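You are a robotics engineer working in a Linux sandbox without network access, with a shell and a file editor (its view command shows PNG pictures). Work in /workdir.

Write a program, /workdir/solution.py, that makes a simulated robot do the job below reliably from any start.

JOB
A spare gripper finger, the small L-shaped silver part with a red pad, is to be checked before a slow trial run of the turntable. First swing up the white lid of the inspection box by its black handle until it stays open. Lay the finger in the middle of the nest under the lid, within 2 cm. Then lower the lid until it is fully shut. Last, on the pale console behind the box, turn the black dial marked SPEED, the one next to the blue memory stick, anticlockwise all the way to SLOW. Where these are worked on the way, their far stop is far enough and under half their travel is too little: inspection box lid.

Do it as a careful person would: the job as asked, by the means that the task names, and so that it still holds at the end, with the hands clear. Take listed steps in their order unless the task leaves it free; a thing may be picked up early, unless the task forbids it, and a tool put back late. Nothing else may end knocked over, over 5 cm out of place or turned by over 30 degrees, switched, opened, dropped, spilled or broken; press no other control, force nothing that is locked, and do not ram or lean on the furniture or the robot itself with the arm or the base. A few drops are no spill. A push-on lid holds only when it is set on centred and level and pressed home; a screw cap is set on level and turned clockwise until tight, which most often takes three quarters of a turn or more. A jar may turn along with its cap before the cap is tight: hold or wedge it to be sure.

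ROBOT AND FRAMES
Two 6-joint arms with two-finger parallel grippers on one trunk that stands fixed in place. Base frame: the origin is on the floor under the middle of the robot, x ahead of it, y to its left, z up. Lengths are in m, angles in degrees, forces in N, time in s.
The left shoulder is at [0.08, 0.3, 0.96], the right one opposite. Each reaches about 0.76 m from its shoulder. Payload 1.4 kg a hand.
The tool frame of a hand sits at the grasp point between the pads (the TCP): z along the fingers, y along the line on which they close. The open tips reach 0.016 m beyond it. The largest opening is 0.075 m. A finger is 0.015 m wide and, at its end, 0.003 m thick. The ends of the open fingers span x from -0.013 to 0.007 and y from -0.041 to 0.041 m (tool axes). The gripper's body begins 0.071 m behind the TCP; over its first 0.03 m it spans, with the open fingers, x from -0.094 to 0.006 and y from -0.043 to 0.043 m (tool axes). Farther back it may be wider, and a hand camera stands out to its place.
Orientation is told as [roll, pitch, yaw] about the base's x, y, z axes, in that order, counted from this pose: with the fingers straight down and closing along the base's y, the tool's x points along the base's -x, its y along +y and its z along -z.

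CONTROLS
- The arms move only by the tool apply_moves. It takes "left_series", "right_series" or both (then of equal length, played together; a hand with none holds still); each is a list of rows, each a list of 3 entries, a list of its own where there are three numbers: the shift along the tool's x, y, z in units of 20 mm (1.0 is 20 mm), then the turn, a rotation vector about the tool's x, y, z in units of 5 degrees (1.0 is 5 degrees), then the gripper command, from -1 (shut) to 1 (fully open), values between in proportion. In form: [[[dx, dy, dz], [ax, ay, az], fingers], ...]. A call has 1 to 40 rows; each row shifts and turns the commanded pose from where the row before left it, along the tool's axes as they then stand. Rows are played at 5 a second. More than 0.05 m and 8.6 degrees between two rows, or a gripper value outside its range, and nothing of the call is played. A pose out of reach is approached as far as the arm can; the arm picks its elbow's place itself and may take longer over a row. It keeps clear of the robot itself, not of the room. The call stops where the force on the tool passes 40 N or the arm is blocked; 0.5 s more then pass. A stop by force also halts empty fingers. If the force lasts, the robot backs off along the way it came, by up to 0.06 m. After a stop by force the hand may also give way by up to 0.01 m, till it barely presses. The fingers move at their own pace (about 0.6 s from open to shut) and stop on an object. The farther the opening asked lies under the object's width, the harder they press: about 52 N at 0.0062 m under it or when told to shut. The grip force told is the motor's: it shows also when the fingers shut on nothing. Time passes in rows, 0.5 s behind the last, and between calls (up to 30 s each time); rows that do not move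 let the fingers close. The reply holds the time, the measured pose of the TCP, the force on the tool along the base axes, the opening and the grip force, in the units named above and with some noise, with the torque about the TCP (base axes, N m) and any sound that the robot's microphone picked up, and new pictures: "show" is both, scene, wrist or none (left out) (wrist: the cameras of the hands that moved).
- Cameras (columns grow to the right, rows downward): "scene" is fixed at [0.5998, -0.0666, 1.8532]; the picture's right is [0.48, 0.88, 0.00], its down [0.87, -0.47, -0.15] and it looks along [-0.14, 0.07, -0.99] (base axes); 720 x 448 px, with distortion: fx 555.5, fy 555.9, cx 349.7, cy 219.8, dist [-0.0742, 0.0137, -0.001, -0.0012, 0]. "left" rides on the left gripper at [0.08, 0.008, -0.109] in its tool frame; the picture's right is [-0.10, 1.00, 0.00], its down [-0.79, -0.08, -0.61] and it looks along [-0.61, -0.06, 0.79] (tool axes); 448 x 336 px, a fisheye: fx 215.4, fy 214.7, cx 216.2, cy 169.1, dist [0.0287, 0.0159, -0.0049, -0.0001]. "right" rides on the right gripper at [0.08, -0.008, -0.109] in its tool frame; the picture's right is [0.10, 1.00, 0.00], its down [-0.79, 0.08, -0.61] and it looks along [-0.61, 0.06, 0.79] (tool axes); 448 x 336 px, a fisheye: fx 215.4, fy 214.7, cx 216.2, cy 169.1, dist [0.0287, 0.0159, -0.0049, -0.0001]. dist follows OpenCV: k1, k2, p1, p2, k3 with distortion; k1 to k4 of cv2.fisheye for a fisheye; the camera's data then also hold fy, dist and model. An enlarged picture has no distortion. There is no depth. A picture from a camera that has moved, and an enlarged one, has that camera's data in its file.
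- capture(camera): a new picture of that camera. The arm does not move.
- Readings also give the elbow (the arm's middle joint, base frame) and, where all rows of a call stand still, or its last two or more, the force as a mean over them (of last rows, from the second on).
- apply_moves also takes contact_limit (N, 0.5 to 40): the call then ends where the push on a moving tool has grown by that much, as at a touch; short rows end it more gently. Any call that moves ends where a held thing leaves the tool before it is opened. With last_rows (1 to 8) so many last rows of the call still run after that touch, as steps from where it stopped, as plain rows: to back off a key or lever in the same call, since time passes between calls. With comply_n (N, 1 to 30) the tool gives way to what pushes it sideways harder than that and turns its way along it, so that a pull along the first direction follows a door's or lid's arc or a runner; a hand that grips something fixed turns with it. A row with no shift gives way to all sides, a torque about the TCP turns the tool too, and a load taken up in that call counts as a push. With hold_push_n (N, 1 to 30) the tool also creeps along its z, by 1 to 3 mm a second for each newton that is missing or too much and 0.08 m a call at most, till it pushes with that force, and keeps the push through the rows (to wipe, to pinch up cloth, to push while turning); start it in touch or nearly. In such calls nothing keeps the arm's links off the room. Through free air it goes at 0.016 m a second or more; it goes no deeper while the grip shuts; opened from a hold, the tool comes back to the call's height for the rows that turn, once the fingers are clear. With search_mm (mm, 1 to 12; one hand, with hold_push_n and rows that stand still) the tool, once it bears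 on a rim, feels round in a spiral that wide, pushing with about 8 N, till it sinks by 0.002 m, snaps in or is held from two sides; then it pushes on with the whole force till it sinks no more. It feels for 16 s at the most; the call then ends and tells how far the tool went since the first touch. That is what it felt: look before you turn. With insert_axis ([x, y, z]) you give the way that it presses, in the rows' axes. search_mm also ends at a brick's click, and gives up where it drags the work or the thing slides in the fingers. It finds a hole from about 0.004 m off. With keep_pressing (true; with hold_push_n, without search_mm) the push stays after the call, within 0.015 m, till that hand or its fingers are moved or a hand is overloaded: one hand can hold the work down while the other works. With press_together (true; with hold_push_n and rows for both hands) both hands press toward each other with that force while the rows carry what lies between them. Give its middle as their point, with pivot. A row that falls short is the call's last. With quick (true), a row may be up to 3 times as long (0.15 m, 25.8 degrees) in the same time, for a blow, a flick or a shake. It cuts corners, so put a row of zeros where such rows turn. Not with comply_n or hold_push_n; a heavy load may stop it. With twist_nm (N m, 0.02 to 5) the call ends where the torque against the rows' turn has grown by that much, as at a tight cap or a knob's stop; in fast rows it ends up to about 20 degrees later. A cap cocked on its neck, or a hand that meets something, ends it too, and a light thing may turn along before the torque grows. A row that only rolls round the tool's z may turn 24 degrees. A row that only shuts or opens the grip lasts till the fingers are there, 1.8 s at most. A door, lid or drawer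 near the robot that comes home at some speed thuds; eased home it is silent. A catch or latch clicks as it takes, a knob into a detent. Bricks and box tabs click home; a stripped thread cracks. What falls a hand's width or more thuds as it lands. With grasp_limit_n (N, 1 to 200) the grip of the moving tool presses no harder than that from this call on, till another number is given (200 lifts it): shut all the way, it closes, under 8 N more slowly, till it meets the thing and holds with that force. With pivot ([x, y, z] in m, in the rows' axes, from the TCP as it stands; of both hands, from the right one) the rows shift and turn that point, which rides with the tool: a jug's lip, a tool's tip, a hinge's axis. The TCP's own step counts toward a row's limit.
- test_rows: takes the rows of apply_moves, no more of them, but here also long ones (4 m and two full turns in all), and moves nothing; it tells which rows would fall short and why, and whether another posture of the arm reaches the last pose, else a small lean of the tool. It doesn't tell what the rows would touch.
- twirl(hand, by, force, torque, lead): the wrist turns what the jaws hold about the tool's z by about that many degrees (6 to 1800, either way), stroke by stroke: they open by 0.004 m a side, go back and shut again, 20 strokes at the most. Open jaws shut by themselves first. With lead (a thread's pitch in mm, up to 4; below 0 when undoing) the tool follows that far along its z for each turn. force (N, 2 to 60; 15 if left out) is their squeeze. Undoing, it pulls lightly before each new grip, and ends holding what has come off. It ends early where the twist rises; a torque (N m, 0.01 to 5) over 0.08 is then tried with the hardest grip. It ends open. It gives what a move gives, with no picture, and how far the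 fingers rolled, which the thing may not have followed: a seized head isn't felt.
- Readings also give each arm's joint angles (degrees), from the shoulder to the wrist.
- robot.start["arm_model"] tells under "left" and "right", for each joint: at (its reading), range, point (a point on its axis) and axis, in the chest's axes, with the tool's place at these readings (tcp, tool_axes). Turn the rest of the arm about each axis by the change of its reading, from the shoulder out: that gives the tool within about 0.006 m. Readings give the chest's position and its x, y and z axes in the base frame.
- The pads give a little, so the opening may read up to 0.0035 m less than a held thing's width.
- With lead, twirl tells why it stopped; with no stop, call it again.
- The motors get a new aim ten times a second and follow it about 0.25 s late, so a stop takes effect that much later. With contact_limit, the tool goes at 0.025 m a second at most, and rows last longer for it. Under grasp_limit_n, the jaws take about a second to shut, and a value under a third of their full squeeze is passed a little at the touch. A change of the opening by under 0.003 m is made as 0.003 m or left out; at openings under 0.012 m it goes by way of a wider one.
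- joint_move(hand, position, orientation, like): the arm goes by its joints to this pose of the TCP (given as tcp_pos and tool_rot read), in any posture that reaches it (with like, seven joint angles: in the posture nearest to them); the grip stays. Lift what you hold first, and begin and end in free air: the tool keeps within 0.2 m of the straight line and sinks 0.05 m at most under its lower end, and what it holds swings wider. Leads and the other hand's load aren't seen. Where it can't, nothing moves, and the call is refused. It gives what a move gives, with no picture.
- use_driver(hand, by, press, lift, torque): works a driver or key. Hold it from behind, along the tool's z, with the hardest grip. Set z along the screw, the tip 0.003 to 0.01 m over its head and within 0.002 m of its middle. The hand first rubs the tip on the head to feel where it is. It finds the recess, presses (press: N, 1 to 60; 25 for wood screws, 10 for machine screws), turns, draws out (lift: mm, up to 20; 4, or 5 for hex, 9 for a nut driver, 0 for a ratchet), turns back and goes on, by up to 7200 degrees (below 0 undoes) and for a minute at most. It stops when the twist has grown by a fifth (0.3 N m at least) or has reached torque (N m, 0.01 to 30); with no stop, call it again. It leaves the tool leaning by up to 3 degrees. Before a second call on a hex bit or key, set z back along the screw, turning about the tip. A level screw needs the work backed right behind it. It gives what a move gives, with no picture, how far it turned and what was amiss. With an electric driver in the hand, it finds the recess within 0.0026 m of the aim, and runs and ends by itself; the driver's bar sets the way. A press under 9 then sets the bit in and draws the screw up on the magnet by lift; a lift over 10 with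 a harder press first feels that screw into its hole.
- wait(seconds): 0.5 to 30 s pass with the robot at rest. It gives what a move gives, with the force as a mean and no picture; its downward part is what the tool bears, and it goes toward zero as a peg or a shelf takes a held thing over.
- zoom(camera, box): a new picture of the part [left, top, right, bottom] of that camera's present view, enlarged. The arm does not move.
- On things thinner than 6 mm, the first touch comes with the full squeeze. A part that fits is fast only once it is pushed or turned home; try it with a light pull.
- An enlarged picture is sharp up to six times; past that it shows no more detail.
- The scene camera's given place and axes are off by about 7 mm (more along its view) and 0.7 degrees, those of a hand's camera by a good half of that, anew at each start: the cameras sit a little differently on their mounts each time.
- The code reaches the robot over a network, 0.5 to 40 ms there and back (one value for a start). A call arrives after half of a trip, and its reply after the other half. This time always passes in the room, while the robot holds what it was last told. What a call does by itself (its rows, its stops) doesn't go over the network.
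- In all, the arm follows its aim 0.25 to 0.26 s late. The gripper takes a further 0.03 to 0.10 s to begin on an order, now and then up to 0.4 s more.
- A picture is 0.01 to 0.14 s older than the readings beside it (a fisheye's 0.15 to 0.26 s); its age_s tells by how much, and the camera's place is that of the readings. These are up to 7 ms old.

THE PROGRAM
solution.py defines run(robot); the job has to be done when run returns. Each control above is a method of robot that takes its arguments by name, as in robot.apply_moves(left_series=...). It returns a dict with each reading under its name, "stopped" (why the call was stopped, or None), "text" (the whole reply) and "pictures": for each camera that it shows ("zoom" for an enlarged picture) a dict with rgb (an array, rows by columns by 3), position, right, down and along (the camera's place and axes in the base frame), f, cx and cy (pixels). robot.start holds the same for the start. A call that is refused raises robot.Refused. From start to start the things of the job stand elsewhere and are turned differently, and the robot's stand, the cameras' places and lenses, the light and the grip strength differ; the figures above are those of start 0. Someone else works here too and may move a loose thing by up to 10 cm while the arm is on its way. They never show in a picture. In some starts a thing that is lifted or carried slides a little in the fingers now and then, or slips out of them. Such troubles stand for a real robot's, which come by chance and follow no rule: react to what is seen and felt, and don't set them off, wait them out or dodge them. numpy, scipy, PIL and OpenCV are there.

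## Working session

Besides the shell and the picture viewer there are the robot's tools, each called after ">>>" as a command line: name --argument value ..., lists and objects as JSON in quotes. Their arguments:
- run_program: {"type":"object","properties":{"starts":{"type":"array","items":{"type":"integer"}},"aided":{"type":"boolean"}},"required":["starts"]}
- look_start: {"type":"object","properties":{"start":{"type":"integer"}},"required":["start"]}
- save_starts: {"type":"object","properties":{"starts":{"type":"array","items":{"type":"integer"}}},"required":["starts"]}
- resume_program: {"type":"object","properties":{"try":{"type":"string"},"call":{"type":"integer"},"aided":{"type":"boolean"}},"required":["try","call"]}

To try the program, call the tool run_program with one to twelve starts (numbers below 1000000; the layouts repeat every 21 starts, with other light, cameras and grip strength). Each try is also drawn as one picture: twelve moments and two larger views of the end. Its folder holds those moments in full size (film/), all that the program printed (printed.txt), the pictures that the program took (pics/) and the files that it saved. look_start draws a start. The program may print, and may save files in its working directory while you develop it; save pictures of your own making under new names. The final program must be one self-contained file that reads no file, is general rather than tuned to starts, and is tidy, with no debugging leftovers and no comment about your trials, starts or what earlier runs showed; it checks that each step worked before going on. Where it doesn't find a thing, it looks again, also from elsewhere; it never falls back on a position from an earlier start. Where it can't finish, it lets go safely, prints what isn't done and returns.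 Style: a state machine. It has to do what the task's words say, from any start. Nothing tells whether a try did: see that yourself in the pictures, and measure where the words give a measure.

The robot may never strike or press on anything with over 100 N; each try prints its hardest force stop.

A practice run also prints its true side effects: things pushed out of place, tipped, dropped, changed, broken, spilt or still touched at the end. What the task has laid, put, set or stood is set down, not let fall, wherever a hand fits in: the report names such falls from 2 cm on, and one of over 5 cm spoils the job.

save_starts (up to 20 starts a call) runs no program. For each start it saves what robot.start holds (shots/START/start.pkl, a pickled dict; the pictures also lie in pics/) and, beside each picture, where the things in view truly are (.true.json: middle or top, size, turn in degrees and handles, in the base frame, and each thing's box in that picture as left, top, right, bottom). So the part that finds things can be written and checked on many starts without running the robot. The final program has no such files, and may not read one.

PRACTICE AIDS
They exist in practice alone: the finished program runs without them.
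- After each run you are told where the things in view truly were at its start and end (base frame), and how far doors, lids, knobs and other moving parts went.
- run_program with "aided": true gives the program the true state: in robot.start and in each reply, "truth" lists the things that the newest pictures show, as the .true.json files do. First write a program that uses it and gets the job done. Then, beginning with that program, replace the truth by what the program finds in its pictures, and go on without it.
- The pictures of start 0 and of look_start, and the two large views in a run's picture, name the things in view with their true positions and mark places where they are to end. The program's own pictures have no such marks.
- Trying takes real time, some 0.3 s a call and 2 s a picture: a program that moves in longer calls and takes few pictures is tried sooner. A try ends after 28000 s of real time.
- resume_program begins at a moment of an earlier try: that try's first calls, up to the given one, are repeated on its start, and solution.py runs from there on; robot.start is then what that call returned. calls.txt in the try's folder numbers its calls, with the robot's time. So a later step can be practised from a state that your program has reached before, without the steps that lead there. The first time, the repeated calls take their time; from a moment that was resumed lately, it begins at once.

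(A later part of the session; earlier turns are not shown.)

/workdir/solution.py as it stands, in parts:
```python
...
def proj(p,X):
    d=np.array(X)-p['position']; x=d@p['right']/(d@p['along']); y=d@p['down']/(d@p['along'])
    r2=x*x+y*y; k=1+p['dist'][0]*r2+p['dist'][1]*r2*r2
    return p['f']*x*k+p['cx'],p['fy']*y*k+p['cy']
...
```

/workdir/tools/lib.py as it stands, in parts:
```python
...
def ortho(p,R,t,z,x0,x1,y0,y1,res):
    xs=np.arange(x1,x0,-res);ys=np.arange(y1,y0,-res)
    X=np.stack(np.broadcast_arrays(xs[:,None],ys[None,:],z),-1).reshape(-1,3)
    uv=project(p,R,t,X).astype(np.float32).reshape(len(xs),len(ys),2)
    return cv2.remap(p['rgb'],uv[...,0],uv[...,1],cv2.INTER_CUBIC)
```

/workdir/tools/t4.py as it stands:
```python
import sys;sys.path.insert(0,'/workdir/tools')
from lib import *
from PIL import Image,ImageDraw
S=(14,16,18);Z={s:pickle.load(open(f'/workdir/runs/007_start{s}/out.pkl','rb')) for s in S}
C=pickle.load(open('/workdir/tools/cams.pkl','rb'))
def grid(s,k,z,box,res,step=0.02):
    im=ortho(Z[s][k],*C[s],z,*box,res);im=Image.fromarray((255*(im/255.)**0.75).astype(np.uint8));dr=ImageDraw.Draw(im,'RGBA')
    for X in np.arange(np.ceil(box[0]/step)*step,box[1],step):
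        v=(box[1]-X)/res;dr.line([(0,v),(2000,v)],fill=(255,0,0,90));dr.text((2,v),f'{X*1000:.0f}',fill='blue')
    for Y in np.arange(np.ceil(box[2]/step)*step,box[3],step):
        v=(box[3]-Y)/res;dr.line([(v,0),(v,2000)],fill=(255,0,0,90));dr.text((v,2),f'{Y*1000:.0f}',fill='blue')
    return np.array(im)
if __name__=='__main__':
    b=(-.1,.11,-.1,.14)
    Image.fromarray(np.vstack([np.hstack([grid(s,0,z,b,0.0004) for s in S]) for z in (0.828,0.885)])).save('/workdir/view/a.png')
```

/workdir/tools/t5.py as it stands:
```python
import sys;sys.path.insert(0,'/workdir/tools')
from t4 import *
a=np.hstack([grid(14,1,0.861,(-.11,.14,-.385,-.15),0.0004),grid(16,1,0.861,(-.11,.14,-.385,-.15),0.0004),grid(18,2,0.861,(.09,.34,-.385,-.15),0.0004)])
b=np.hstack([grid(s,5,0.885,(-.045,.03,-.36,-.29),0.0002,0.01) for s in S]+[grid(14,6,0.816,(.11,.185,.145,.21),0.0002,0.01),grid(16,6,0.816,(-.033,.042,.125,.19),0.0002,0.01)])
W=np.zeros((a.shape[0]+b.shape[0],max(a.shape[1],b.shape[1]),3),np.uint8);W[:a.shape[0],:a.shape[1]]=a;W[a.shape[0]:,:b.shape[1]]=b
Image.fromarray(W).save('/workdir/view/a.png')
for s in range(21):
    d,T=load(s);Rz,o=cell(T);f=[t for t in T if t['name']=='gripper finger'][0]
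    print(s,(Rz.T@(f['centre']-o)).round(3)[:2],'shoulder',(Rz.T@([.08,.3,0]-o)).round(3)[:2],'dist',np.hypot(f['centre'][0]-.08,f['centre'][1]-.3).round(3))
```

View /workdir/view/a.png

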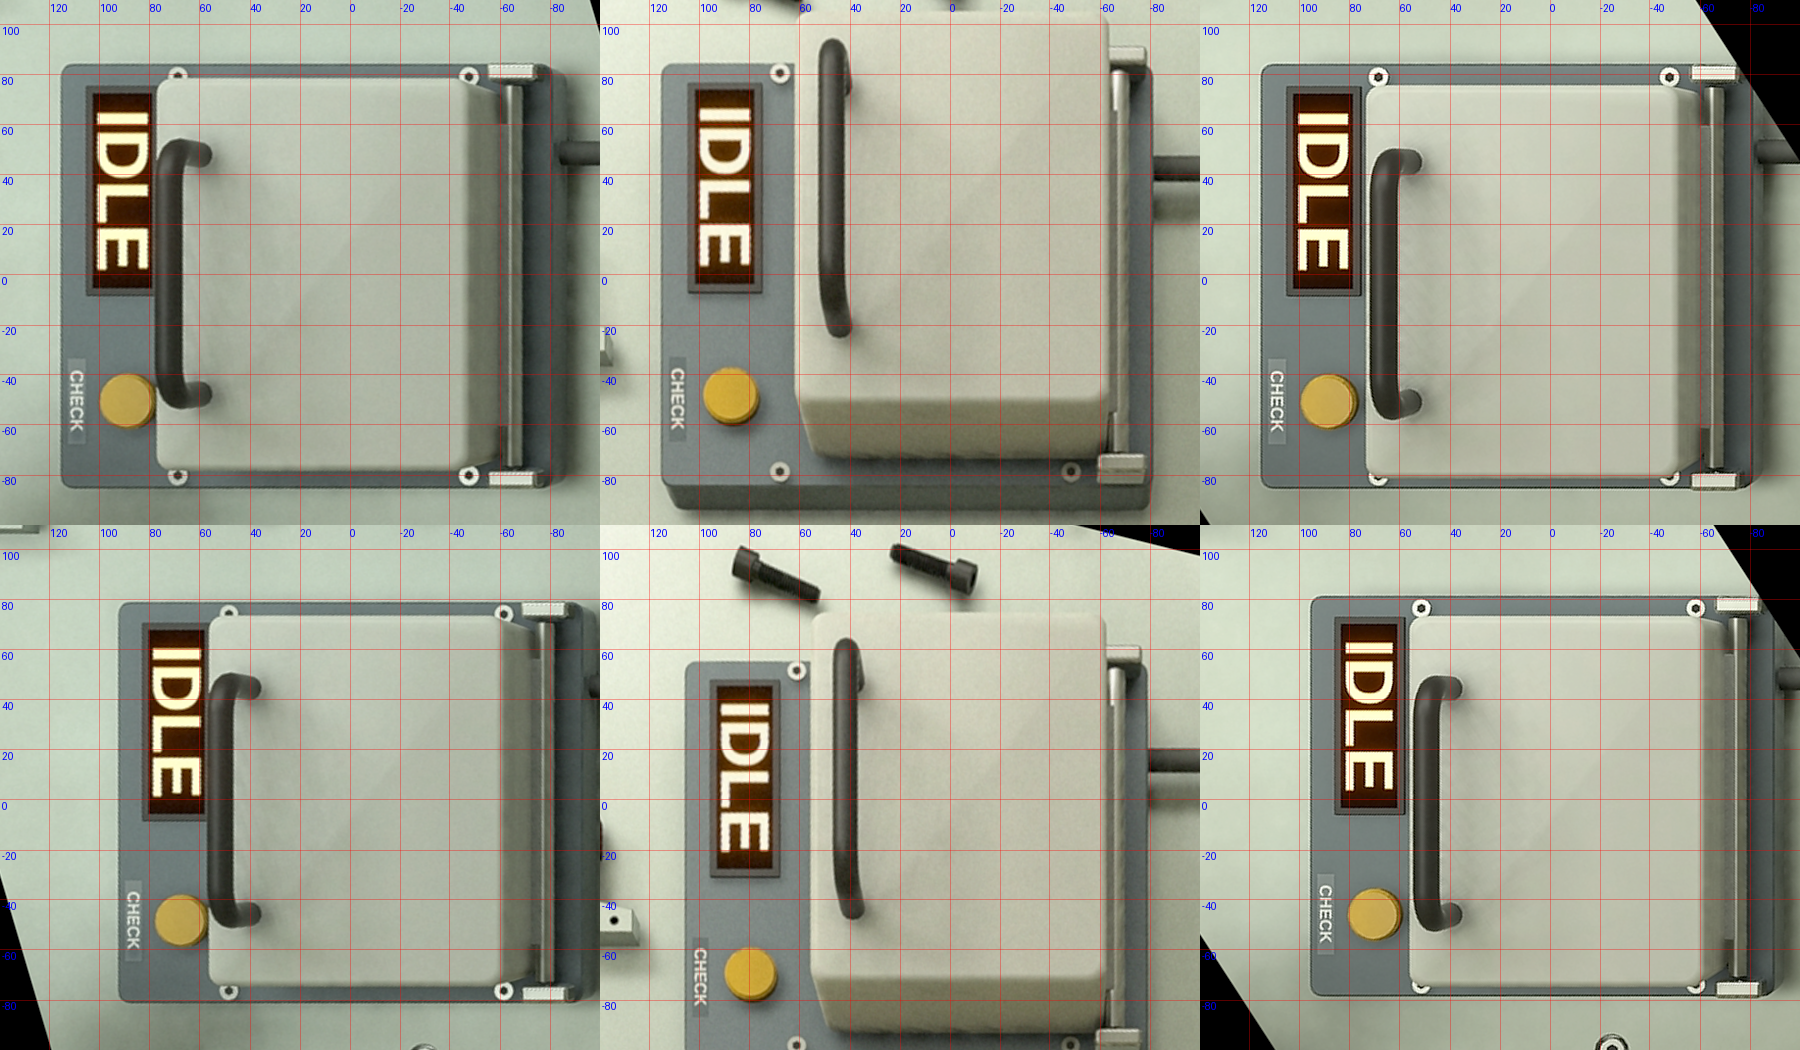

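```bash
cd /workdir; sed -i 's/xs=np.arange(x1,x0,-res);ys=np.arange(y1,y0,-res)/xs=x1-res*np.arange(round((x1-x0)\/res));ys=y1-res*np.arange(round((y1-y0)\/res))/' tools/lib.py; python3 tools/t5.py
```

```text
0 [0.108 0.251] shoulder [-0.51   0.284] dist 0.619
1 [0.021 0.179] shoulder [-0.51   0.284] dist 0.541
2 [0.081 0.216] shoulder [-0.56   0.184] dist 0.642
3 [0.001 0.162] shoulder [-0.51   0.234] dist 0.516
4 [0.002 0.251] shoulder [-0.51   0.234] dist 0.512
5 [0.126 0.197] shoulder [-0.51   0.234] dist 0.637
6 [0.074 0.219] shoulder [-0.51   0.284] dist 0.588
7 [0.   0.19] shoulder [-0.56   0.234] dist 0.562
8 [0.155 0.228] shoulder [-0.51   0.234] dist 0.665
9 [0.137 0.197] shoulder [-0.51   0.234] dist 0.648
10 [0.058 0.181] shoulder [-0.51   0.234] dist 0.57
11 [0.048 0.197] shoulder [-0.51   0.234] dist 0.559
12 [0.063 0.219] shoulder [-0.51   0.284] dist 0.577
13 [0.036 0.237] shoulder [-0.51   0.234] dist 0.546
14 [0.145 0.176] shoulder [-0.51   0.184] dist 0.655
15 [0.018 0.188] shoulder [-0.51   0.284] dist 0.537
16 [0.002 0.155] shoulder [-0.56   0.184] dist 0.563
17 [0.122 0.144] shoulder [-0.371  0.039] dist 0.504
18 [0.147 0.174] shoulder [-0.51   0.234] dist 0.66
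19 [0.046 0.211] shoulder [-0.56   0.184] dist 0.607
20 [0.154 0.177] shoulder [-0.51   0.284] dist 0.673
```

View /workdir/view/a.png

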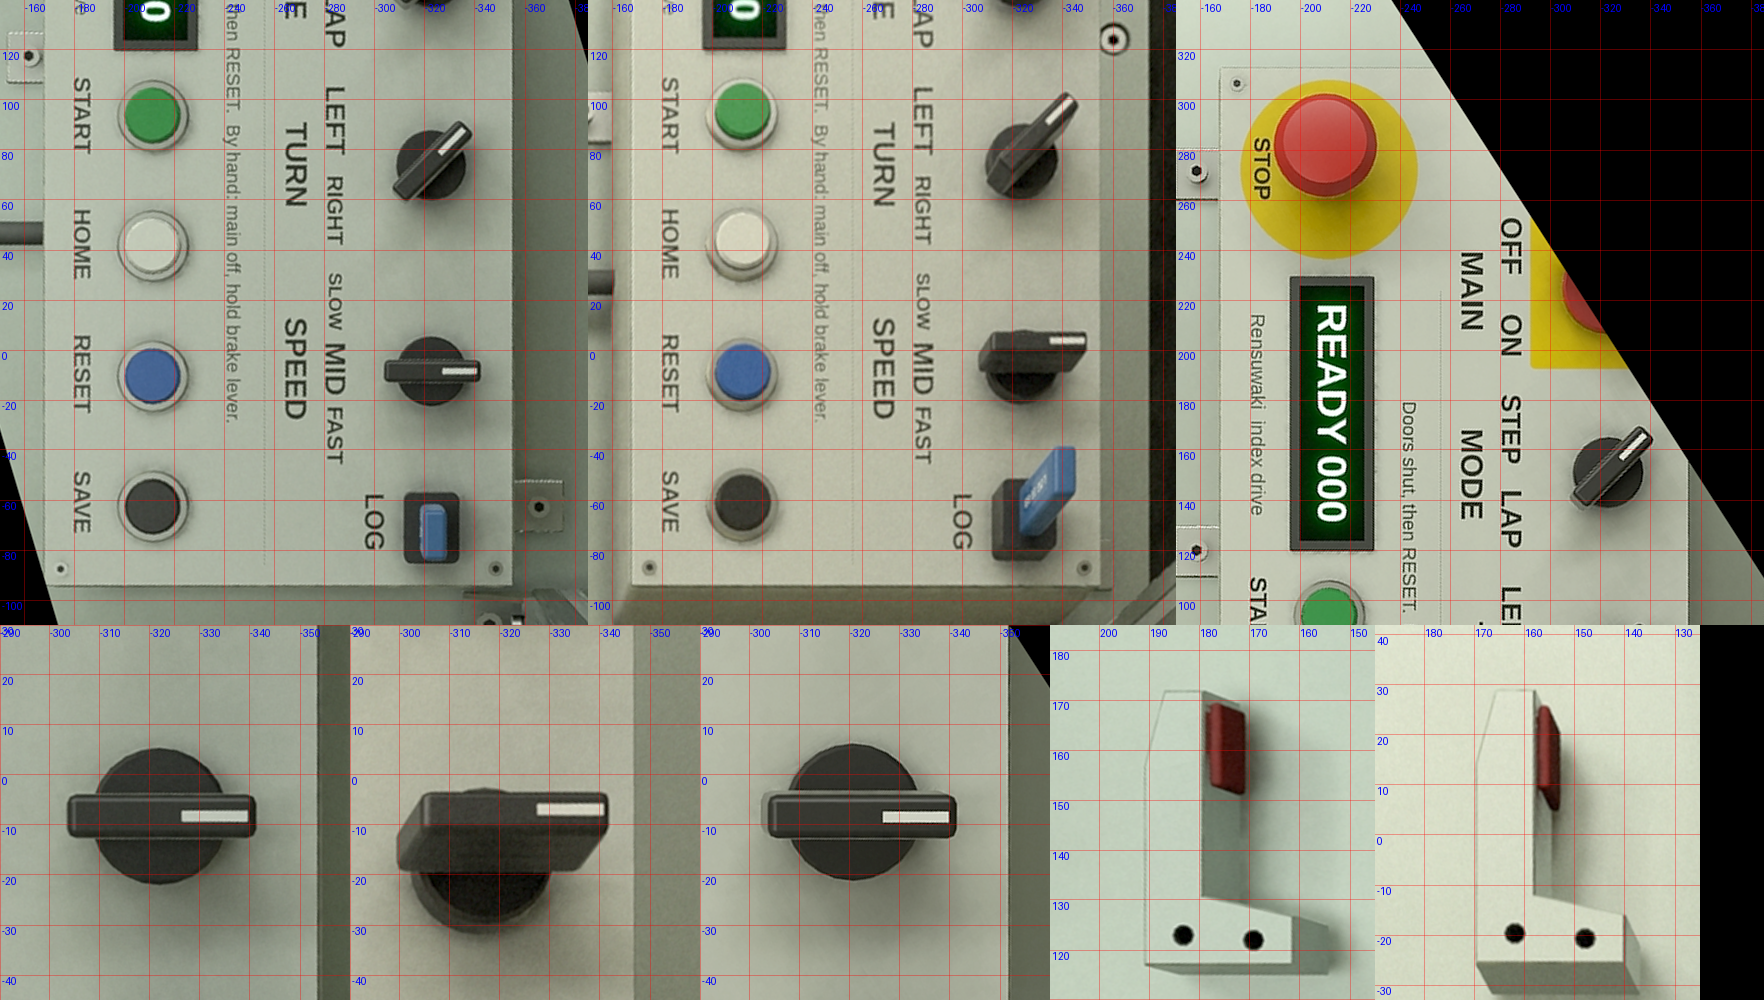

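```bash
cd /workdir; mkdir -p src; cat > src/a_geom.py <<'E'
from dataclasses import dataclass, replace
from itertools import product

import cv2
import numpy as np
from scipy.optimize import least_squares
from scipy.spatial.transform import Rotation

# ---------------------------------------------------------------- geometry

DOWN = np.diag([-1.0, 1.0, -1.0])  # tool axes at roll = pitch = yaw = 0


def rot(axes, degrees):
    return Rotation.from_euler(axes, degrees, degrees=True).as_matrix()


def pose(position=(0.0, 0.0, 0.0), axes=np.eye(3)):
    """A 4 x 4 pose; both arguments may be stacks."""
    position, axes = np.asarray(position, float), np.asarray(axes, float)
    out = np.zeros(np.broadcast_shapes(position.shape[:-1], axes.shape[:-2]) + (4, 4))
    out[..., :3, :3], out[..., :3, 3], out[..., 3, 3] = axes, position, 1.0
    return out


def inv(frame):
    return np.linalg.inv(frame)


def carry(frame, points):
    """Points given in a frame (or in each of a stack of frames), told in its parent."""
    points = np.asarray(points, float)
    if points.ndim == 1:
        return frame[..., :3, :3] @ points + frame[..., :3, 3]
    return points @ np.swapaxes(frame[..., :3, :3], -1, -2) + frame[..., None, :3, 3]


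def turned_about(point, axes):
    return pose(point, axes) @ pose(-np.asarray(point, float))


def nudge(step):
    """The pose for a shift (first three) and a rotation vector (last three)."""
    step = np.asarray(step, float)
    return pose(step[..., :3], Rotation.from_rotvec(step[..., 3:]).as_matrix())


def step_of(frame):
    return np.r_[frame[:3, 3], Rotation.from_matrix(frame[:3, :3]).as_rotvec()]


def unit(vectors):
    vectors = np.asarray(vectors, float)
    return vectors / (np.linalg.norm(vectors, axis=-1, keepdims=True) + 1e-12)


def line_between(start, end, shift=0.02, turn=6.0):
    """Poses along the straight way from start (left out) to end."""
    step = step_of(inv(start) @ end)
    count = max(np.linalg.norm(step[:3]) / shift, np.degrees(np.linalg.norm(step[3:])) / turn)
    count = max(1, int(np.ceil(count)))
    return start @ nudge(np.arange(1, count + 1)[:, None] / count * step)


E
cat > src/b_cell.py <<'E'
# ---------------------------------------------------------------- the cell
# The inspection box and the console are bolted to one bench. Their drawing is given in the
# cell frame: origin on the floor under the lid's middle, x along the hinge, y from the hinge
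# toward the handle. Where that frame lies is found in the pictures.

BENCH_TOP = 0.800
BASE_TOP = 0.828
CONSOLE_TOP = 0.861
HINGE = np.array([0.0, -0.067, 0.837])
HANDLE = np.array([0.0, 0.039, 0.921])
LID_TRAVEL = 95.0
DIAL = np.array([-0.008, -0.322, 0.880])
DIAL_TOP = 0.889


def block(x0, x1, y0, y1, z0, z1, frame=np.eye(4)):
    """A solid block, as the inverse of its pose and its half sizes."""
    low, high = np.array([x0, y0, z0]), np.array([x1, y1, z1])
    return inv(frame @ pose((low + high) / 2)), (high - low) / 2


def lid_frame(angle):
    return turned_about(HINGE, rot("x", angle))


def solids(lid_angle):
    lid = lid_frame(lid_angle)
    return {
        "bench": block(-0.130, 1.2, -0.395, 0.383, 0.0, BENCH_TOP),
        "left post": block(-0.135, -0.095, 0.348, 0.388, 0.0, 1.6),
        "right post": block(-0.135, -0.095, -0.400, -0.360, 0.0, 1.6),
        "beam": block(-0.135, -0.095, -0.400, 0.388, 1.50, 1.6),
        "base": block(-0.085, 0.085, -0.080, 0.1155, BENCH_TOP, BASE_TOP),
        "check button": block(-0.061, -0.039, 0.076, 0.098, BASE_TOP, 0.834),
        "lid": block(-0.0745, 0.0745, -0.061, 0.056, 0.829, 0.885, lid),
        "handle": block(-0.051, 0.051, 0.034, 0.044, 0.885, 0.926, lid),
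        "console": block(-0.094, 0.3125, -0.3545, -0.1675, BENCH_TOP, CONSOLE_TOP),
        "buttons": block(-0.076, 0.108, -0.225, -0.197, CONSOLE_TOP, 0.866),
        "stick": block(-0.080, -0.060, -0.327, -0.317, CONSOLE_TOP, 0.918),
        "dial": block(-0.022, 0.006, -0.341, -0.303, CONSOLE_TOP, DIAL_TOP),
        "other dials": block(0.057, 0.255, -0.345, -0.300, CONSOLE_TOP, 0.892),
        "stop button": block(0.250, 0.294, -0.233, -0.189, CONSOLE_TOP, 0.910),
        "screws": block(0.118, 0.150, -0.010, 0.100, BENCH_TOP, 0.813),
        "plates": block(0.165, 0.470, -0.130, 0.102, BENCH_TOP, 0.835),
    }


def distance_to(solid, points):
    frame, half = solid
    over = np.abs(carry(frame, points)) - half
    return np.linalg.norm(np.maximum(over, 0), axis=-1) + np.minimum(over.max(axis=-1), 0)


def hidden_by(solid, eye, points, shrink=0.002):
    """Which of the points the solid hides from the eye."""
    frame, half = solid
    start = carry(frame, eye)
    way = carry(frame, points) - start + 1e-12
    near, far = (shrink - half - start) / way, (half - shrink - start) / way
    enter, leave = np.minimum(near, far).max(axis=1), np.maximum(near, far).min(axis=1)
    return (enter < leave) & (enter < 1) & (leave > 0)


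E
cat > src/c_arm.py <<'E'
# ---------------------------------------------------------------- the arms

SIGN = {"left": 1.0, "right": -1.0}
JOINT_LOW = np.array([-148.0, -88.0, 2.0, -88.0, 2.0, -118.0])
JOINT_HIGH = np.array([173.0, 118.0, 175.0, 88.0, 178.0, 118.0])
UPPER_ARM, FOREARM, FOREARM_OFFSET, WRIST = 0.264, 0.245, 0.060, 0.0738
TCP_FROM_WRIST = np.array([0.044, 0.0, 0.1665])
TIP = 0.016
MAX_OPENING = 0.075


def shoulder(side):
    return np.array([0.06, 0.3 * SIGN[side], 0.96])


def link_frames(side, joints):
    """Frames of the upper arm, forearm, wrist link and tool for a stack of joint angles."""
    sign, q = SIGN[side], np.atleast_2d(joints).T[:, :, None]
    upper = pose(shoulder(side), rot("z", -sign * q[0])) @ pose([0.02, 0, 0], rot("y", q[1]))
    fore = upper @ pose([0, 0, UPPER_ARM], rot("y", q[2]))
    wrist = fore @ pose([-FOREARM_OFFSET, 0, FOREARM], rot("y", q[3]))
    roll = wrist @ pose([0, 0, WRIST], rot("x", -sign * (q[4] - 90)) @ rot("z", -sign * q[5]))
    return upper, fore, wrist, roll @ pose(TCP_FROM_WRIST)


def solve_joints(side, tools):
    """Joint angles for a stack of tool poses, and how much reach is to spare (m)."""
    sign, tools = SIGN[side], np.reshape(tools, (-1, 4, 4))
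    wrist = carry(tools, -TCP_FROM_WRIST) - shoulder(side)
    heading = np.degrees(np.arctan2(wrist[:, 1], wrist[:, 0]))
    local = rot("z", -heading[:, None]) @ tools[:, :3, :3]
    pitch = np.arctan2(local[:, 0, 2], local[:, 2, 2]) % (2 * np.pi)
    swing = -np.arcsin(np.clip(local[:, 1, 2], -1, 1))
    rest = Rotation.from_euler("YX", np.c_[pitch, swing]).inv().as_matrix() @ local
    roll = np.arctan2(rest[:, 1, 0], rest[:, 0, 0])
    out = np.hypot(wrist[:, 0], wrist[:, 1]) - 0.02 - WRIST * np.sin(pitch)
    up = wrist[:, 2] - WRIST * np.cos(pitch)
    fore, span = np.hypot(FOREARM, FOREARM_OFFSET), np.hypot(out, up)
    bend = np.arccos(np.clip((span**2 - UPPER_ARM**2 - fore**2) / (2 * UPPER_ARM * fore), -1, 1))
    lift = np.arctan2(out, up) - np.arctan2(fore * np.sin(bend), UPPER_ARM + fore * np.cos(bend))
    elbow = bend + np.arctan2(FOREARM_OFFSET, FOREARM)
    joints = np.degrees(np.c_[-sign * np.radians(heading), lift, elbow, pitch - lift - elbow,
                              np.pi / 2 - sign * swing, -sign * roll])
    to_limit = np.minimum(joints - JOINT_LOW, JOINT_HIGH - joints).min(axis=1)
    return joints, np.minimum(UPPER_ARM + fore - span, 0.003 * to_limit)


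# A jaw's sections, from the tip back: z, least x and thickness, in the tool frame.
JAW = [(TIP, -0.006, 0.003), (0.0, -0.016, 0.008), (-0.015, -0.032, 0.015),
       (-0.030, -0.057, 0.024), (-0.047, -0.096, 0.034), (-0.060, -0.096, 0.038)]


def jaw_points(way, opening):
    return np.array([(x, way * (opening / 2 + out), z) for z, back, thick in JAW
                     for x in np.linspace(0.006, back, 2 + int(-back / 0.025)) for out in (0, thick)])


def hand_balls(side, opening):
    """Balls (x, y, z, radius) in the tool frame that stand for the hand behind its jaws."""
    body = [(x, y, -0.075, 0.018) for x in (-0.008, -0.045, -0.085) for y in (-0.03, 0.0, 0.03)]
    motors = [(-0.044, 0.0, z, 0.033) for z in (-0.11, -0.14, -0.17)] + [(-0.095, 0.0, -0.10, 0.02)]
    camera = [(x, 0.004 * SIGN[side], -0.122, 0.009) for x in (0.005, 0.025, 0.045, 0.065)]
    return np.array(body + motors + camera + [(0.088, 0.008 * SIGN[side], -0.119, 0.021)])


UPPER_BALLS = np.array([(0, 0, z, 0.045) for z in (0.13, 0.20, 0.264)])
FORE_BALLS = np.array([(-FOREARM_OFFSET, 0, z, 0.042) for z in np.linspace(0.03, FOREARM, 7)])
WRIST_BALLS = np.array([(0, 0, 0.035, 0.04), (-0.055, 0, WRIST, 0.038), (-0.05, 0, 0.035, 0.03)])


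def clearance(side, joints, opening, cell, things, spare_jaws=()):
    """Least gap between the arm and the solids, for each of a stack of joint angles.

    The jaws may touch the solids named in spare_jaws."""
    jaws = np.vstack([jaw_points(way, opening) for way in (-1, 1)])
    parts = (UPPER_BALLS, FORE_BALLS, WRIST_BALLS,
             np.vstack([hand_balls(side, opening), np.c_[jaws, np.zeros(len(jaws))]]))
    points = np.concatenate([carry(inv(cell) @ frame, balls[:, :3])
                             for frame, balls in zip(link_frames(side, joints), parts)], axis=1)
    radii = np.vstack(parts)[:, 3]
    gap = np.full(len(points), np.inf)
    for name, solid in things.items():
        count = len(radii) - len(jaws) * (name in spare_jaws)
        gap = np.minimum(gap, (distance_to(solid, points[:, :count]) - radii[:count]).min(axis=1))
    return gap


E
cat > src/d_vision.py <<'E'
# ---------------------------------------------------------------- cameras and outlines


class View:
    """A picture with its camera. The pose is the camera's, as the robot tells it."""

    def __init__(self, picture):
        self.rgb = picture["rgb"]
        left, _, right = np.linalg.svd(np.column_stack([picture[k] for k in ("right", "down", "along")]))
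        self.pose = pose(picture["position"], left @ right)
        self.focal = np.array([picture["f"], picture.get("fy", picture["f"])])
        self.centre = np.array([picture["cx"], picture["cy"]])
        self.model, self.dist = picture.get("model"), picture.get("dist")
        self.blind = np.zeros(self.rgb.shape[:2], np.uint8)
        self._slopes = {}

    def pixels(self, points):
        """Where points in the camera's frame appear; far outside if they can't be seen."""
        depth = np.maximum(points[..., 2:], 1e-3)
        flat, k = points[..., :2] / depth, self.dist
        square = (flat**2).sum(axis=-1, keepdims=True)
        if self.model == "fisheye":
            angle = np.arctan(np.sqrt(square) + 1e-9)
            bent = np.polyval([k[3], k[2], k[1], k[0], 1], angle**2)
            flat = np.where(angle > 1.12, 9.0, flat * angle * bent / np.sqrt(square + 1e-18))
        elif self.model == "radial":
            skew = 2 * flat * (flat @ [k[3], k[2]])[..., None] + square * np.array([k[3], k[2]])
            flat = np.where(square > 2, 9.0, flat * np.polyval([k[4], k[1], k[0], 1], square) + skew)
        return np.clip(flat * self.focal + self.centre, -9999, 9999)

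    def sees(self, pixels, margin=3):
        height, width = self.blind.shape
        inside = ((pixels >= margin) & (pixels < [width - 1 - margin, height - 1 - margin])).all(axis=-1)
        return inside & (sample(self.blind, pixels) == 0)

    def slopes(self, blur):
        """Gradients of brightness and of two colour contrasts, as (rows, columns, 3, 2)."""
        if blur not in self._slopes:
            tone = np.log(self.rgb.astype(np.float32) + 0.25 * np.median(self.rgb) + 8)
            red, green, blue = cv2.split(cv2.GaussianBlur(tone, (0, 0), blur))
            planes = cv2.merge([(red + green + blue) / 3, (red - green) / 2, (red + green) / 4 - blue / 2])
            self._slopes[blur] = np.stack([cv2.Sobel(planes, cv2.CV_32F, 1, 0), cv2.Sobel(planes, cv2.CV_32F, 0, 1)],
                                          axis=-1) * (blur + 0.7) / 8
        return self._slopes[blur]


def sample(image, pixels):
    index = np.rint(pixels).astype(int)
    return image[np.clip(index[..., 1], 0, image.shape[0] - 1), np.clip(index[..., 0], 0, image.shape[1] - 1)]


def sample_smoothly(image, pixels):
    """The image's values between its pixels, for a table of places."""
    planes = image.reshape(*image.shape[:2], -1)
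    where = pixels.astype(np.float32)
    values = [cv2.remap(np.ascontiguousarray(planes[..., k]), where, None, cv2.INTER_LINEAR,
                        borderMode=cv2.BORDER_REPLICATE) for k in range(planes.shape[2])]
    return np.stack(values, axis=-1).reshape(pixels.shape[:-1] + image.shape[2:])


# An outline is an array with a row for each point on an edge: its place, the edge's direction,
# a direction across the edge toward its darker side (zero if not known), and a weight.

def edge(start, end, darker=(0, 0, 0), weight=1.0, spacing=0.005):
    start, end = np.array(start, float), np.array(end, float)
    count = max(2, round(np.linalg.norm(end - start) / spacing))
    places = start + (np.arange(count)[:, None] + 0.5) / count * (end - start)
    return np.hstack([places, np.tile(np.r_[unit(end - start), darker, weight], (count, 1))])


def circle(x, y, z, radius, dark=0, weight=1.0, count=14):
    """A level circle; dark is 1 if it is darker inside, -1 if outside."""
    angles = np.arange(count) * 2 * np.pi / count
    out = np.c_[np.cos(angles), np.sin(angles), np.zeros(count)]
    return np.c_[[x, y, z] + radius * out, np.cross([0, 0, 1], out), -dark * out, np.full(count, weight)]


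def polygon(corners, z, dark=0, weight=1.0, spacing=0.005):
    """A level polygon with its corners anticlockwise."""
    corners = np.c_[corners, np.full(len(corners), z)]
    return np.vstack([edge(a, b, dark * np.cross([0, 0, 1], unit(b - a)), weight, spacing)
                      for a, b in zip(corners, np.roll(corners, -1, axis=0))])


def rectangle(x0, x1, y0, y1, z, dark=0, weight=1.0, spacing=0.005):
    return polygon([(x0, y0), (x1, y0), (x1, y1), (x0, y1)], z, dark, weight, spacing)


def rod(start, end, radius, eye, weight=1.0, spacing=0.004):
    """The two sides of a dark round rod, as seen from the eye."""
    start, end = np.array(start, float), np.array(end, float)
    across = unit(np.cross(end - start, start - eye))
    return np.vstack([edge(start + way * radius * across, end + way * radius * across, -way * across, weight, spacing)
                      for way in (-1, 1)])


def block_edges(x0, x1, y0, y1, z0, z1, eye, rounding=0.0, dark=0, weight=1.0, spacing=0.008):
    """The edges of a block that show from the eye; dark tells of its rim against what lies behind."""
    ends, found = np.array([[x0, x1], [y0, y1], [z0, z1]]), []
    for along, (high_a, high_b) in product(range(3), product((0, 1), repeat=2)):
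        a, b = (along + 1) % 3, (along + 2) % 3
        out_a, out_b = np.eye(3)[a] * (2 * high_a - 1), np.eye(3)[b] * (2 * high_b - 1)
        axis = np.eye(3)[a] * ends[a, high_a] + np.eye(3)[b] * ends[b, high_b]
        facing = [(eye - axis) @ out > 0 for out in (out_a, out_b)]
        if not any(facing):
            continue
        axis -= rounding * (out_a + out_b)
        out = unit(out_a + out_b)
        if not all(facing):
            across = unit(np.cross(np.eye(3)[along], axis - eye))
            out = across * np.sign(across @ out)
        start, end = (axis + rounding * out + np.eye(3)[along] * (ends[along, k] + (1 - 2 * k) * rounding)
                      for k in (0, 1))
        found.append(edge(start, end, -dark * out * (not all(facing)), weight, spacing))
    return np.vstack(found)


def moved(frame, outline):
    axes = frame[:3, :3].T
    return np.c_[carry(frame, outline[:, :3]), outline[:, 3:6] @ axes, outline[:, 6:9] @ axes, outline[:, 9]]


def unhidden(outline, eye, things):
    hidden = np.any([hidden_by(solid, eye, outline[:, :3]) for solid in things], axis=0)
    return outline[~hidden]


def lid_outline(eye, angle):
    frame = lid_frame(angle)
    eye = carry(inv(frame), eye)
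    y, z = HANDLE[1:]
    return moved(frame, np.vstack(
        [block_edges(-0.0745, 0.0745, -0.061, 0.056, 0.829, 0.885, eye, 0.004, weight=0.6),
         rod((-0.038, y, z), (0.038, y, z), 0.005, eye, 1.5)]
        + [rod((x, y, 0.887), (x, y, z - 0.008), 0.005, eye, 1.5) for x in (-0.046, 0.046)]))


def cell_outline(eye, lid_angle):
    """The edges of the box, the console and the bench that show from the eye."""
    parts = [
        block_edges(-0.085, 0.085, -0.080, 0.1155, BENCH_TOP - 0.002, BASE_TOP, eye, 0.002, dark=1),
        rectangle(-0.005, 0.0725, 0.078, 0.1015, 0.832, dark=1, weight=0.6),
        circle(-0.050, 0.087, 0.8335, 0.0105, dark=-1, weight=1.5),
        block_edges(-0.094, 0.3125, -0.3545, -0.1675, BENCH_TOP, CONSOLE_TOP, eye, weight=0.6, spacing=0.012),
        rectangle(0.120, 0.2295, -0.229, -0.1955, 0.863, dark=1, spacing=0.008),
        circle(0.272, -0.211, CONSOLE_TOP, 0.0355, dark=1, weight=0.6),
        block_edges(-0.085, -0.057, -0.3335, -0.3115, CONSOLE_TOP, 0.869, eye, dark=1, spacing=0.005),
        block_edges(-0.0795, -0.0605, -0.3265, -0.3175, 0.869, 0.918, eye, 0.001, weight=0.6, spacing=0.006),
        rod((0.046, -0.084, 0.805), (0.046, -0.165, 0.805), 0.0045, eye, 0.6, 0.008),
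        edge((-0.130, -0.33, BENCH_TOP), (-0.130, 0.32, BENCH_TOP), (-1, 0, 0), 0.6, 0.016),
    ]
    parts += [circle(x, -0.211, 0.865, 0.011, dark=1, weight=1.5) for x in (-0.062, -0.010, 0.094)]
    parts += [circle(0.042, -0.211, 0.863, 0.014, weight=0.6)]
    parts += [circle(x, DIAL[1], 0.865, 0.0135, dark=1) for x in (DIAL[0], 0.074, 0.151)]
    names = ["base", "console", "stick"]
    if lid_angle is not None:
        parts.append(lid_outline(eye, lid_angle))
        names.append("lid")
    things = solids(lid_angle or 0.0)
    return unhidden(np.vstack(parts), eye, [things[name] for name in names])


class Match:
    """An outline laid over a view. Poses are those of the outline's frame in the camera's."""

    def __init__(self, view, outline, frame, margin=3):
        self.view = view
        self.outline = outline[view.sees(view.pixels(carry(frame, outline[:, :3])), margin)]
        self.places, self.weights = self.outline[:, :3], self.outline[:, 9]
        self.signed = np.any(self.outline[:, 6:9] != 0, axis=1)

    def lay(self, frames):
        """Pixels of the points, and the edges' normals there, pointing to the brighter side."""
        here, ahead, dark = (self.view.pixels(carry(frames, self.places + 0.001 * way))
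                             for way in (0, self.outline[:, 3:6], self.outline[:, 6:9]))
        normals = unit((ahead - here)[..., ::-1] * [1, -1])
        return here, np.where((normals * (dark - here)).sum(axis=-1, keepdims=True) > 0, -normals, normals)

    def response(self, slopes, normals, signed):
        """How much like the edge that is sought the gradients are, from 0 to 1."""
        across = (slopes * normals[..., None, :]).sum(axis=-1)
        across[..., 0] = np.where(signed, np.maximum(across[..., 0], 0), across[..., 0])
        power = (across**2).sum(axis=-1)
        return power / ((slopes**2).sum(axis=(-1, -2)) + 0.025**2), power

    def scores(self, frames, blur):
        out = []
        for some in np.array_split(frames, 1 + len(frames) * len(self.places) // 150000):
            pixels, normals = self.lay(some)
            fit, _ = self.response(sample(self.view.slopes(blur), pixels), normals, self.signed)
            out.append((fit**2 * self.view.sees(pixels, 0)) @ self.weights / (self.weights.sum() + 1e-9))
        return np.concatenate(out)

    def edges_near(self, frame, reach, blur):
        """For each point the best edge within reach along its normal: pixel, normal, trust."""
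        pixels, normals = self.lay(frame)
        offsets = np.arange(-reach, reach + 0.01, 0.25)
        probes = pixels[:, None] + offsets[:, None] * normals[:, None]
        fit, power = self.response(sample_smoothly(self.view.slopes(blur), probes), normals[:, None], self.signed[:, None])
        peak = np.zeros(fit.shape, bool)
        peak[:, 1:-1] = (power[:, 1:-1] >= power[:, :-2]) & (power[:, 1:-1] > power[:, 2:])
        worth = peak * fit**2 * self.view.sees(probes, 1)
        best = (worth * np.exp(-0.5 * (offsets / reach) ** 2) * power**0.15).argmax(axis=1)
        rows = np.arange(len(best))
        return probes[rows, best], normals, worth[rows, best]


def fit_outline(view, outline_at, frames_of, spread, blurs=(4.0, 2.5, 1.5), tries=1500):
    """Lay an outline on a view: a search from coarse to fine, then least squares on its edges.

    frames_of turns a stack of unknowns into poses of the outline in the camera's frame; spread
    tells how far from zero each unknown is to be expected; outline_at gives the outline for an
    eye. Returns the unknowns, the share of the outline found, and the unknowns' covariance."""
    spread, random = np.asarray(spread, float), np.random.default_rng(0)

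    def match_at(unknowns):
        frame = frames_of(unknowns[None])[0]
        return Match(view, outline_at(inv(frame)[:3, 3]), frame)

    def refine(unknowns):
        for reach, blur in ((5.0, 1.2), (3.0, 0.8), (2.0, 0.8)):
            match = match_at(unknowns)
            if len(match.places) < 12:
                return unknowns, 0.0, np.diag(spread**2)
            targets, normals, trust = match.edges_near(frames_of(unknowns[None])[0], reach, blur)
            for _ in range(5):
                stack = unknowns + np.vstack([np.zeros_like(spread), np.diag(spread) * 1e-3])
                misses = ((view.pixels(carry(frames_of(stack), match.places)) - targets) * normals).sum(axis=-1)
                miss, slope = misses[0], (misses[1:] - misses[0]).T * 1e3
                hold = trust / (1 + (miss / (0.35 * reach)) ** 2) ** 2
                weights = hold * match.weights / 1.5**2
                normal = slope.T @ (weights[:, None] * slope) + np.eye(len(spread))
                unknowns = unknowns - spread * np.linalg.solve(normal, slope.T @ (weights * miss) + unknowns / spread)
        return unknowns, hold @ match.weights / match.weights.sum(), np.linalg.inv(normal) * np.outer(spread, spread)

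    match, pool, width = match_at(0 * spread), np.zeros((1, len(spread))), 1.2
    for blur in blurs:
        for _ in range(2):
            pool = np.vstack([pool, pool[random.integers(len(pool), size=tries)]
                              + width * spread * random.standard_normal((tries, len(spread)))])
            worth = match.scores(frames_of(pool), blur) - 0.003 * ((pool / spread) ** 2).sum(axis=1)
            pool, width = pool[np.argsort(-worth)[:24]], width * 0.55
        match = match_at(pool[0])
    return max((refine(start) for start in (pool[0], pool[6], pool[20], 0 * spread)), key=lambda found: found[1])


def mask_own_hand(view, tool, opening):
    """Mark what the jaws and the hand's body cover in a hand camera's view."""
    to_camera = inv(view.pose) @ tool
    body = np.array(list(product((0.008, -0.1), (-0.05, 0.0, 0.05), (-0.055, -0.085))))
    for points in (jaw_points(-1, opening), jaw_points(1, opening), body):
        seen = carry(to_camera, points)
        seen[:, 2] = np.maximum(seen[:, 2], 0.5 * np.linalg.norm(seen[:, :2], axis=1))
        cv2.fillConvexPoly(view.blind, cv2.convexHull(np.rint(view.pixels(seen)).astype(np.int32)), 1)
    view.blind = cv2.dilate(view.blind, np.ones((13, 13), np.uint8))


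E
cat > tools/exp_hand.py <<'E'
import pickle
def read_pose(r,side): return pose(r[side+'_tcp_pos'],rot('xyz',r[side+'_tool_rot'])@DOWN)
def tool_at(p,az,tilt,roll): return pose(p,rot('z',az)@rot('y',-tilt)@DOWN@rot('z',roll))
class XHand:
    def __init__(s,robot,side):
        s.robot=robot;s.side=side;s.r=robot.start;s.cmd=read_pose(s.r,side);s.g=1.0
    def play(s,path,**kw):
        rows=[]
        for T in path:
            st=step_of(inv(s.cmd)@T);s.cmd=T
            rows.append([(st[:3]/0.02).tolist(),(np.degrees(st[3:])/5).tolist(),s.g])
        for i in range(0,len(rows),40):
            s.r=s.robot.apply_moves(**{s.side+'_series':rows[i:i+40]},**kw)
        return s.r
    def go(s,T,step=0.03,turn=7.0,**kw): return s.play(line_between(s.cmd,T,step,turn),**kw)
    def now(s): return read_pose(s.r,s.side)
    def log(s,tag=''):
        N=s.now()
        print(tag,'t',s.r.get('clock'),'err',((N[:3,3]-s.cmd[:3,3])*1000).round(1),np.degrees(step_of(N@inv(s.cmd))[3:]).round(1),'F',s.r[s.side+'_ft_force'],'open',s.r[s.side+'_opening'],s.r['stopped'] or '')
def szoom(robot,X,h):
    v=View(robot.start['pictures']['scene']);cx,cy=v.pixels(carry(inv(v.pose),X))
    w=h*1.6;cx=np.clip(cx,w,720-w);cy=np.clip(cy,h,448-h)
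    return robot.zoom(camera='scene',box=[int(cx-w),int(cy-h),int(cx+w),int(cy+h)])['pictures']['zoom']
def true_cell(things):
    l=[t for t in things if t['name']=='inspection box lid'][0]
    return pose([l['pivot'][0],l['pivot'][1],0],rot('z',np.round(np.degrees(np.arctan2(l['axis'][1],l['axis'][0])))))@pose([0,0.067,0])
E
cat src/a_geom.py src/b_cell.py src/c_arm.py src/d_vision.py tools/exp_hand.py > tools/cur.py
cat > tools/t6.py <<'E'
import sys;sys.path.insert(0,'/workdir/tools')
from cur import *
import time
# random looking poses near the box for the left arm, near the console for the right
cell=pose([0.59,0.066,0]);rng=np.random.default_rng(1);S=solids(0)
out={}
for side,ctr,n in(('left',[-0.03,0.08,0.97],14),('right',[-0.05,-0.19,0.98],10)):
    sel=[];prev=pose([0.40,0.3*SIGN[side]*0.75,1.0],DOWN)
    while len(sel)<n:
        p=carry(cell,np.array(ctr)+rng.uniform(-1,1,3)*[0.07,0.09,0.04])
        T=tool_at(p,rng.uniform(-50,15),rng.uniform(5,45),rng.uniform(-60,60))
        path=line_between(prev,T);q,sl=solve_joints(side,path)
        if sl.min()<0.01 or clearance(side,q,0.075,cell,S).min()<0.03: continue
        sel.append(T);prev=T
    out[side]=np.array(sel).round(6).tolist()
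    assert np.allclose(link_frames(side,q)[3],path)
open('/workdir/tools/poses.txt','w').write('POSES='+repr(out)+'\n')
E
python3 tools/t6.py
cat tools/cur.py tools/poses.txt > solution.py; cat >> solution.py <<'E'
def run(robot):
    out=[]
    for side in('left','right'):
        H=XHand(robot,side);home=H.cmd
        via=pose([0.40,0.3*SIGN[side]*0.75,1.0],DOWN)
        H.go(pose(home[:3,3]+[-0.02,-0.03*SIGN[side],0.08],DOWN));H.go(via)
        for T in POSES[side]:
            T=np.array(T);u,_,v=np.linalg.svd(T[:3,:3]);T[:3,:3]=u@v
            H.go(T);H.go(T)
            if H.r['stopped']: H.log()
            w=robot.capture(camera=side)['pictures'][side]
            out.append(dict(side=side,r={k:v for k,v in H.r.items() if k!='pictures'},cmd=H.cmd,w=w))
        H.go(via);H.go(pose([0.3,0.3*SIGN[side],1.0],DOWN))
    pickle.dump(out,open('out.pkl','wb'))
E
```

```text
Still running in the background as job /tmp/bash_jobs.1000/0882d63aabec (pid 1541).
```

>>> run_program --starts '[4,8]'

```text
start 4: the program crashed; ended at 0 s after 0 calls; force stops 0; side effects: none; picture: runs/008_start4/film.png
truly, at the start (base frame, m): inspection box lid middle [0.59, 0.066, 0.874], turned to -0.0 degrees (shut 0.0, open 95.0); gripper finger middle [0.592, 0.317, 0.808], turned -90.0 degrees; speed dial middle [0.582, -0.256, 0.872], turned to 50.0 degrees (shut 0.0, open 100.0); check button middle [0.54, 0.153, 0.831], slid to -0.0 (shut 0.0, open 0.003); memory stick middle [0.52, -0.256, 0.89], turned -180.0 degrees; save button middle [0.528, -0.145, 0.863], slid to -0.0 (shut 0.0, open 0.003); reset button middle [0.58, -0.145, 0.863], slid to -0.0 (shut 0.0, open 0.003); direction dial middle [0.664, -0.256, 0.872], turned to 0.0 degrees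 (shut 0.0, open 90.0); home button middle [0.632, -0.145, 0.863], slid to -0.0 (shut 0.0, open 0.003); socket screw middle [0.722, 0.145, 0.805], turned 68.0 degrees; socket screw middle [0.728, 0.078, 0.805], turned -112.0 degrees; start button middle [0.684, -0.145, 0.863], slid to -0.0 (shut 0.0, open 0.003); mode dial middle [0.741, -0.256, 0.872], turned to 0.0 degrees (shut 0.0, open 90.0)
truly, at the end (base frame, m): inspection box lid middle [0.59, 0.066, 0.874], turned to -0.0 degrees (shut 0.0, open 95.0); gripper finger middle [0.592, 0.317, 0.808], turned -90.0 degrees; speed dial middle [0.582, -0.256, 0.872], turned to 50.0 degrees (shut 0.0, open 100.0); check button middle [0.54, 0.153, 0.831], slid to -0.0 (shut 0.0, open 0.003); memory stick middle [0.52, -0.256, 0.89], turned -180.0 degrees; save button middle [0.528, -0.145, 0.863], slid to -0.0 (shut 0.0, open 0.003); reset button middle [0.58, -0.145, 0.863], slid to -0.0 (shut 0.0, open 0.003); direction dial middle [0.664, -0.256, 0.872], turned to 0.0 degrees (shut 0.0, open 90.0); home button middle [0.632, -0.145, 0.863], slid to -0.0 (shut 0.0, open 0.003); socket screw middle [0.722, 0.145, 0.805], turned 68.0 degrees; socket screw middle [0.728, 0.078, 0.805], turned -112.0 degrees; start button middle [0.684, -0.145, 0.863], slid to -0.0 (shut 0.0, open 0.003); mode dial middle [0.741, -0.256, 0.872], turned to 0.0 degrees (shut 0.0, open 90.0)
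truly, parts that move: inspection box lid turns from 0 (shut) to 95 (open) degrees: -0 at the start, -0 to -0 on the way, -0 at the end; speed dial turns from 0 (shut) to 100 (open) degrees: 50 at the start, 50 to 50 on the way, 50 at the end; check button slides from 0 (shut) to 3 (open) mm: -0 at the start, -0 to -0 on the way, -0 at the end; save button slides from 0 (shut) to 3 (open) mm: -0 at the start, -0 to -0 on the way, -0 at the end; reset button slides from 0 (shut) to 3 (open) mm: -0 at the start, -0 to -0 on the way, -0 at the end; direction dial turns from 0 (shut) to 90 (open) degrees: 0 at the start, 0 to 0 on the way, 0 at the end; home button slides from 0 (shut) to 3 (open) mm: -0 at the start, -0 to -0 on the way, -0 at the end; start button slides from 0 (shut) to 3 (open) mm: -0 at the start, -0 to -0 on the way, -0 at the end
Traceback (most recent call last):
  File "solution.py", line 63, in run
    T={t['name']:t for t in robot.start['truth']}
                            ~~~~~~~~~~~^^^^^^^^^
KeyError: 'truth'

start 8: the program crashed; ended at 0 s after 0 calls; force stops 0; side effects: none; picture: runs/008_start8/film.png
truly, at the start (base frame, m): inspection box lid middle [0.59, 0.066, 0.874], turned to -0.0 degrees (shut 0.0, open 95.0); gripper finger middle [0.745, 0.294, 0.808], turned -90.0 degrees; speed dial middle [0.582, -0.256, 0.872], turned to 50.0 degrees (shut 0.0, open 100.0); check button middle [0.54, 0.153, 0.831], slid to -0.0 (shut 0.0, open 0.003); memory stick middle [0.52, -0.256, 0.89], turned -180.0 degrees; save button middle [0.528, -0.145, 0.863], slid to -0.0 (shut 0.0, open 0.003); reset button middle [0.58, -0.145, 0.863], slid to -0.0 (shut 0.0, open 0.003); direction dial middle [0.664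, -0.256, 0.872], turned to 0.0 degrees (shut 0.0, open 90.0); home button middle [0.632, -0.145, 0.863], slid to -0.0 (shut 0.0, open 0.003); socket screw middle [0.722, 0.145, 0.805], turned 68.0 degrees; socket screw middle [0.728, 0.078, 0.805], turned -112.0 degrees; start button middle [0.684, -0.145, 0.863], slid to -0.0 (shut 0.0, open 0.003); mode dial middle [0.741, -0.256, 0.872], turned to 0.0 degrees (shut 0.0, open 90.0)
truly, at the end (base frame, m): inspection box lid middle [0.59, 0.066, 0.874], turned to -0.0 degrees (shut 0.0, open 95.0); gripper finger middle [0.745, 0.294, 0.808], turned -90.0 degrees; speed dial middle [0.582, -0.256, 0.872], turned to 50.0 degrees (shut 0.0, open 100.0); check button middle [0.54, 0.153, 0.831], slid to -0.0 (shut 0.0, open 0.003); memory stick middle [0.52, -0.256, 0.89], turned -180.0 degrees; save button middle [0.528, -0.145, 0.863], slid to -0.0 (shut 0.0, open 0.003); reset button middle [0.58, -0.145, 0.863], slid to -0.0 (shut 0.0, open 0.003); direction dial middle [0.664, -0.256, 0.872], turned to 0.0 degrees (shut 0.0, open 90.0); home button middle [0.632, -0.145, 0.863], slid to -0.0 (shut 0.0, open 0.003); socket screw middle [0.722, 0.145, 0.805], turned 68.0 degrees; socket screw middle [0.728, 0.078, 0.805], turned -112.0 degrees; start button middle [0.684, -0.145, 0.863], slid to -0.0 (shut 0.0, open 0.003); mode dial middle [0.741, -0.256, 0.872], turned to 0.0 degrees (shut 0.0, open 90.0)
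truly, parts that move: inspection box lid turns from 0 (shut) to 95 (open) degrees: -0 at the start, -0 to -0 on the way, -0 at the end; speed dial turns from 0 (shut) to 100 (open) degrees: 50 at the start, 50 to 50 on the way, 50 at the end; check button slides from 0 (shut) to 3 (open) mm: -0 at the start, -0 to -0 on the way, -0 at the end; save button slides from 0 (shut) to 3 (open) mm: -0 at the start, -0 to -0 on the way, -0 at the end; reset button slides from 0 (shut) to 3 (open) mm: -0 at the start, -0 to -0 on the way, -0 at the end; direction dial turns from 0 (shut) to 90 (open) degrees: 0 at the start, 0 to 0 on the way, 0 at the end; home button slides from 0 (shut) to 3 (open) mm: -0 at the start, -0 to -0 on the way, -0 at the end; start button slides from 0 (shut) to 3 (open) mm: -0 at the start, -0 to -0 on the way, -0 at the end
Traceback (most recent call last):
  File "solution.py", line 63, in run
    T={t['name']:t for t in robot.start['truth']}
                            ~~~~~~~~~~~^^^^^^^^^
KeyError: 'truth'
```

```bash
cd /workdir; kill -- -$(cat /tmp/bash_jobs.1000/0882d63aabec/pid); sleep 1
sed -i 's/prev=pose(\[0.40,0.3\*SIGN\[side\]\*0.75,1.0\],DOWN)/prev=tool_at([0.42,0.3*SIGN[side]*0.7,1.0],0,25,0)/; s/while len(sel)<n:/for it in range(3000):\n        if len(sel)>=n: break/' tools/t6.py
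echo "print({k:len(v) for k,v in out.items()})" >> tools/t6.py
timeout 120 python3 tools/t6.py
cat tools/cur.py tools/poses.txt > solution.py; cat >> solution.py <<'E'
def run(robot):
    out=[]
    for side in('left','right'):
        H=XHand(robot,side);home=H.cmd
        via=tool_at([0.42,0.3*SIGN[side]*0.7,1.0],0,25,0)
        H.go(pose(home[:3,3]+[-0.02,-0.03*SIGN[side],0.08],DOWN));H.go(via)
        for T in POSES[side]:
            T=np.array(T);u,_,v=np.linalg.svd(T[:3,:3]);T[:3,:3]=u@v
            H.go(T);H.go(T)
            if H.r['stopped']: H.log()
            w=robot.capture(camera=side)['pictures'][side]
            out.append(dict(side=side,r={k:v for k,v in H.r.items() if k!='pictures'},cmd=H.cmd,w=w))
        H.go(via);H.go(pose([0.3,0.3*SIGN[side],1.0],DOWN))
    pickle.dump(out,open('out.pkl','wb'))
E
```

```text
{'left': 14, 'right': 10}
```

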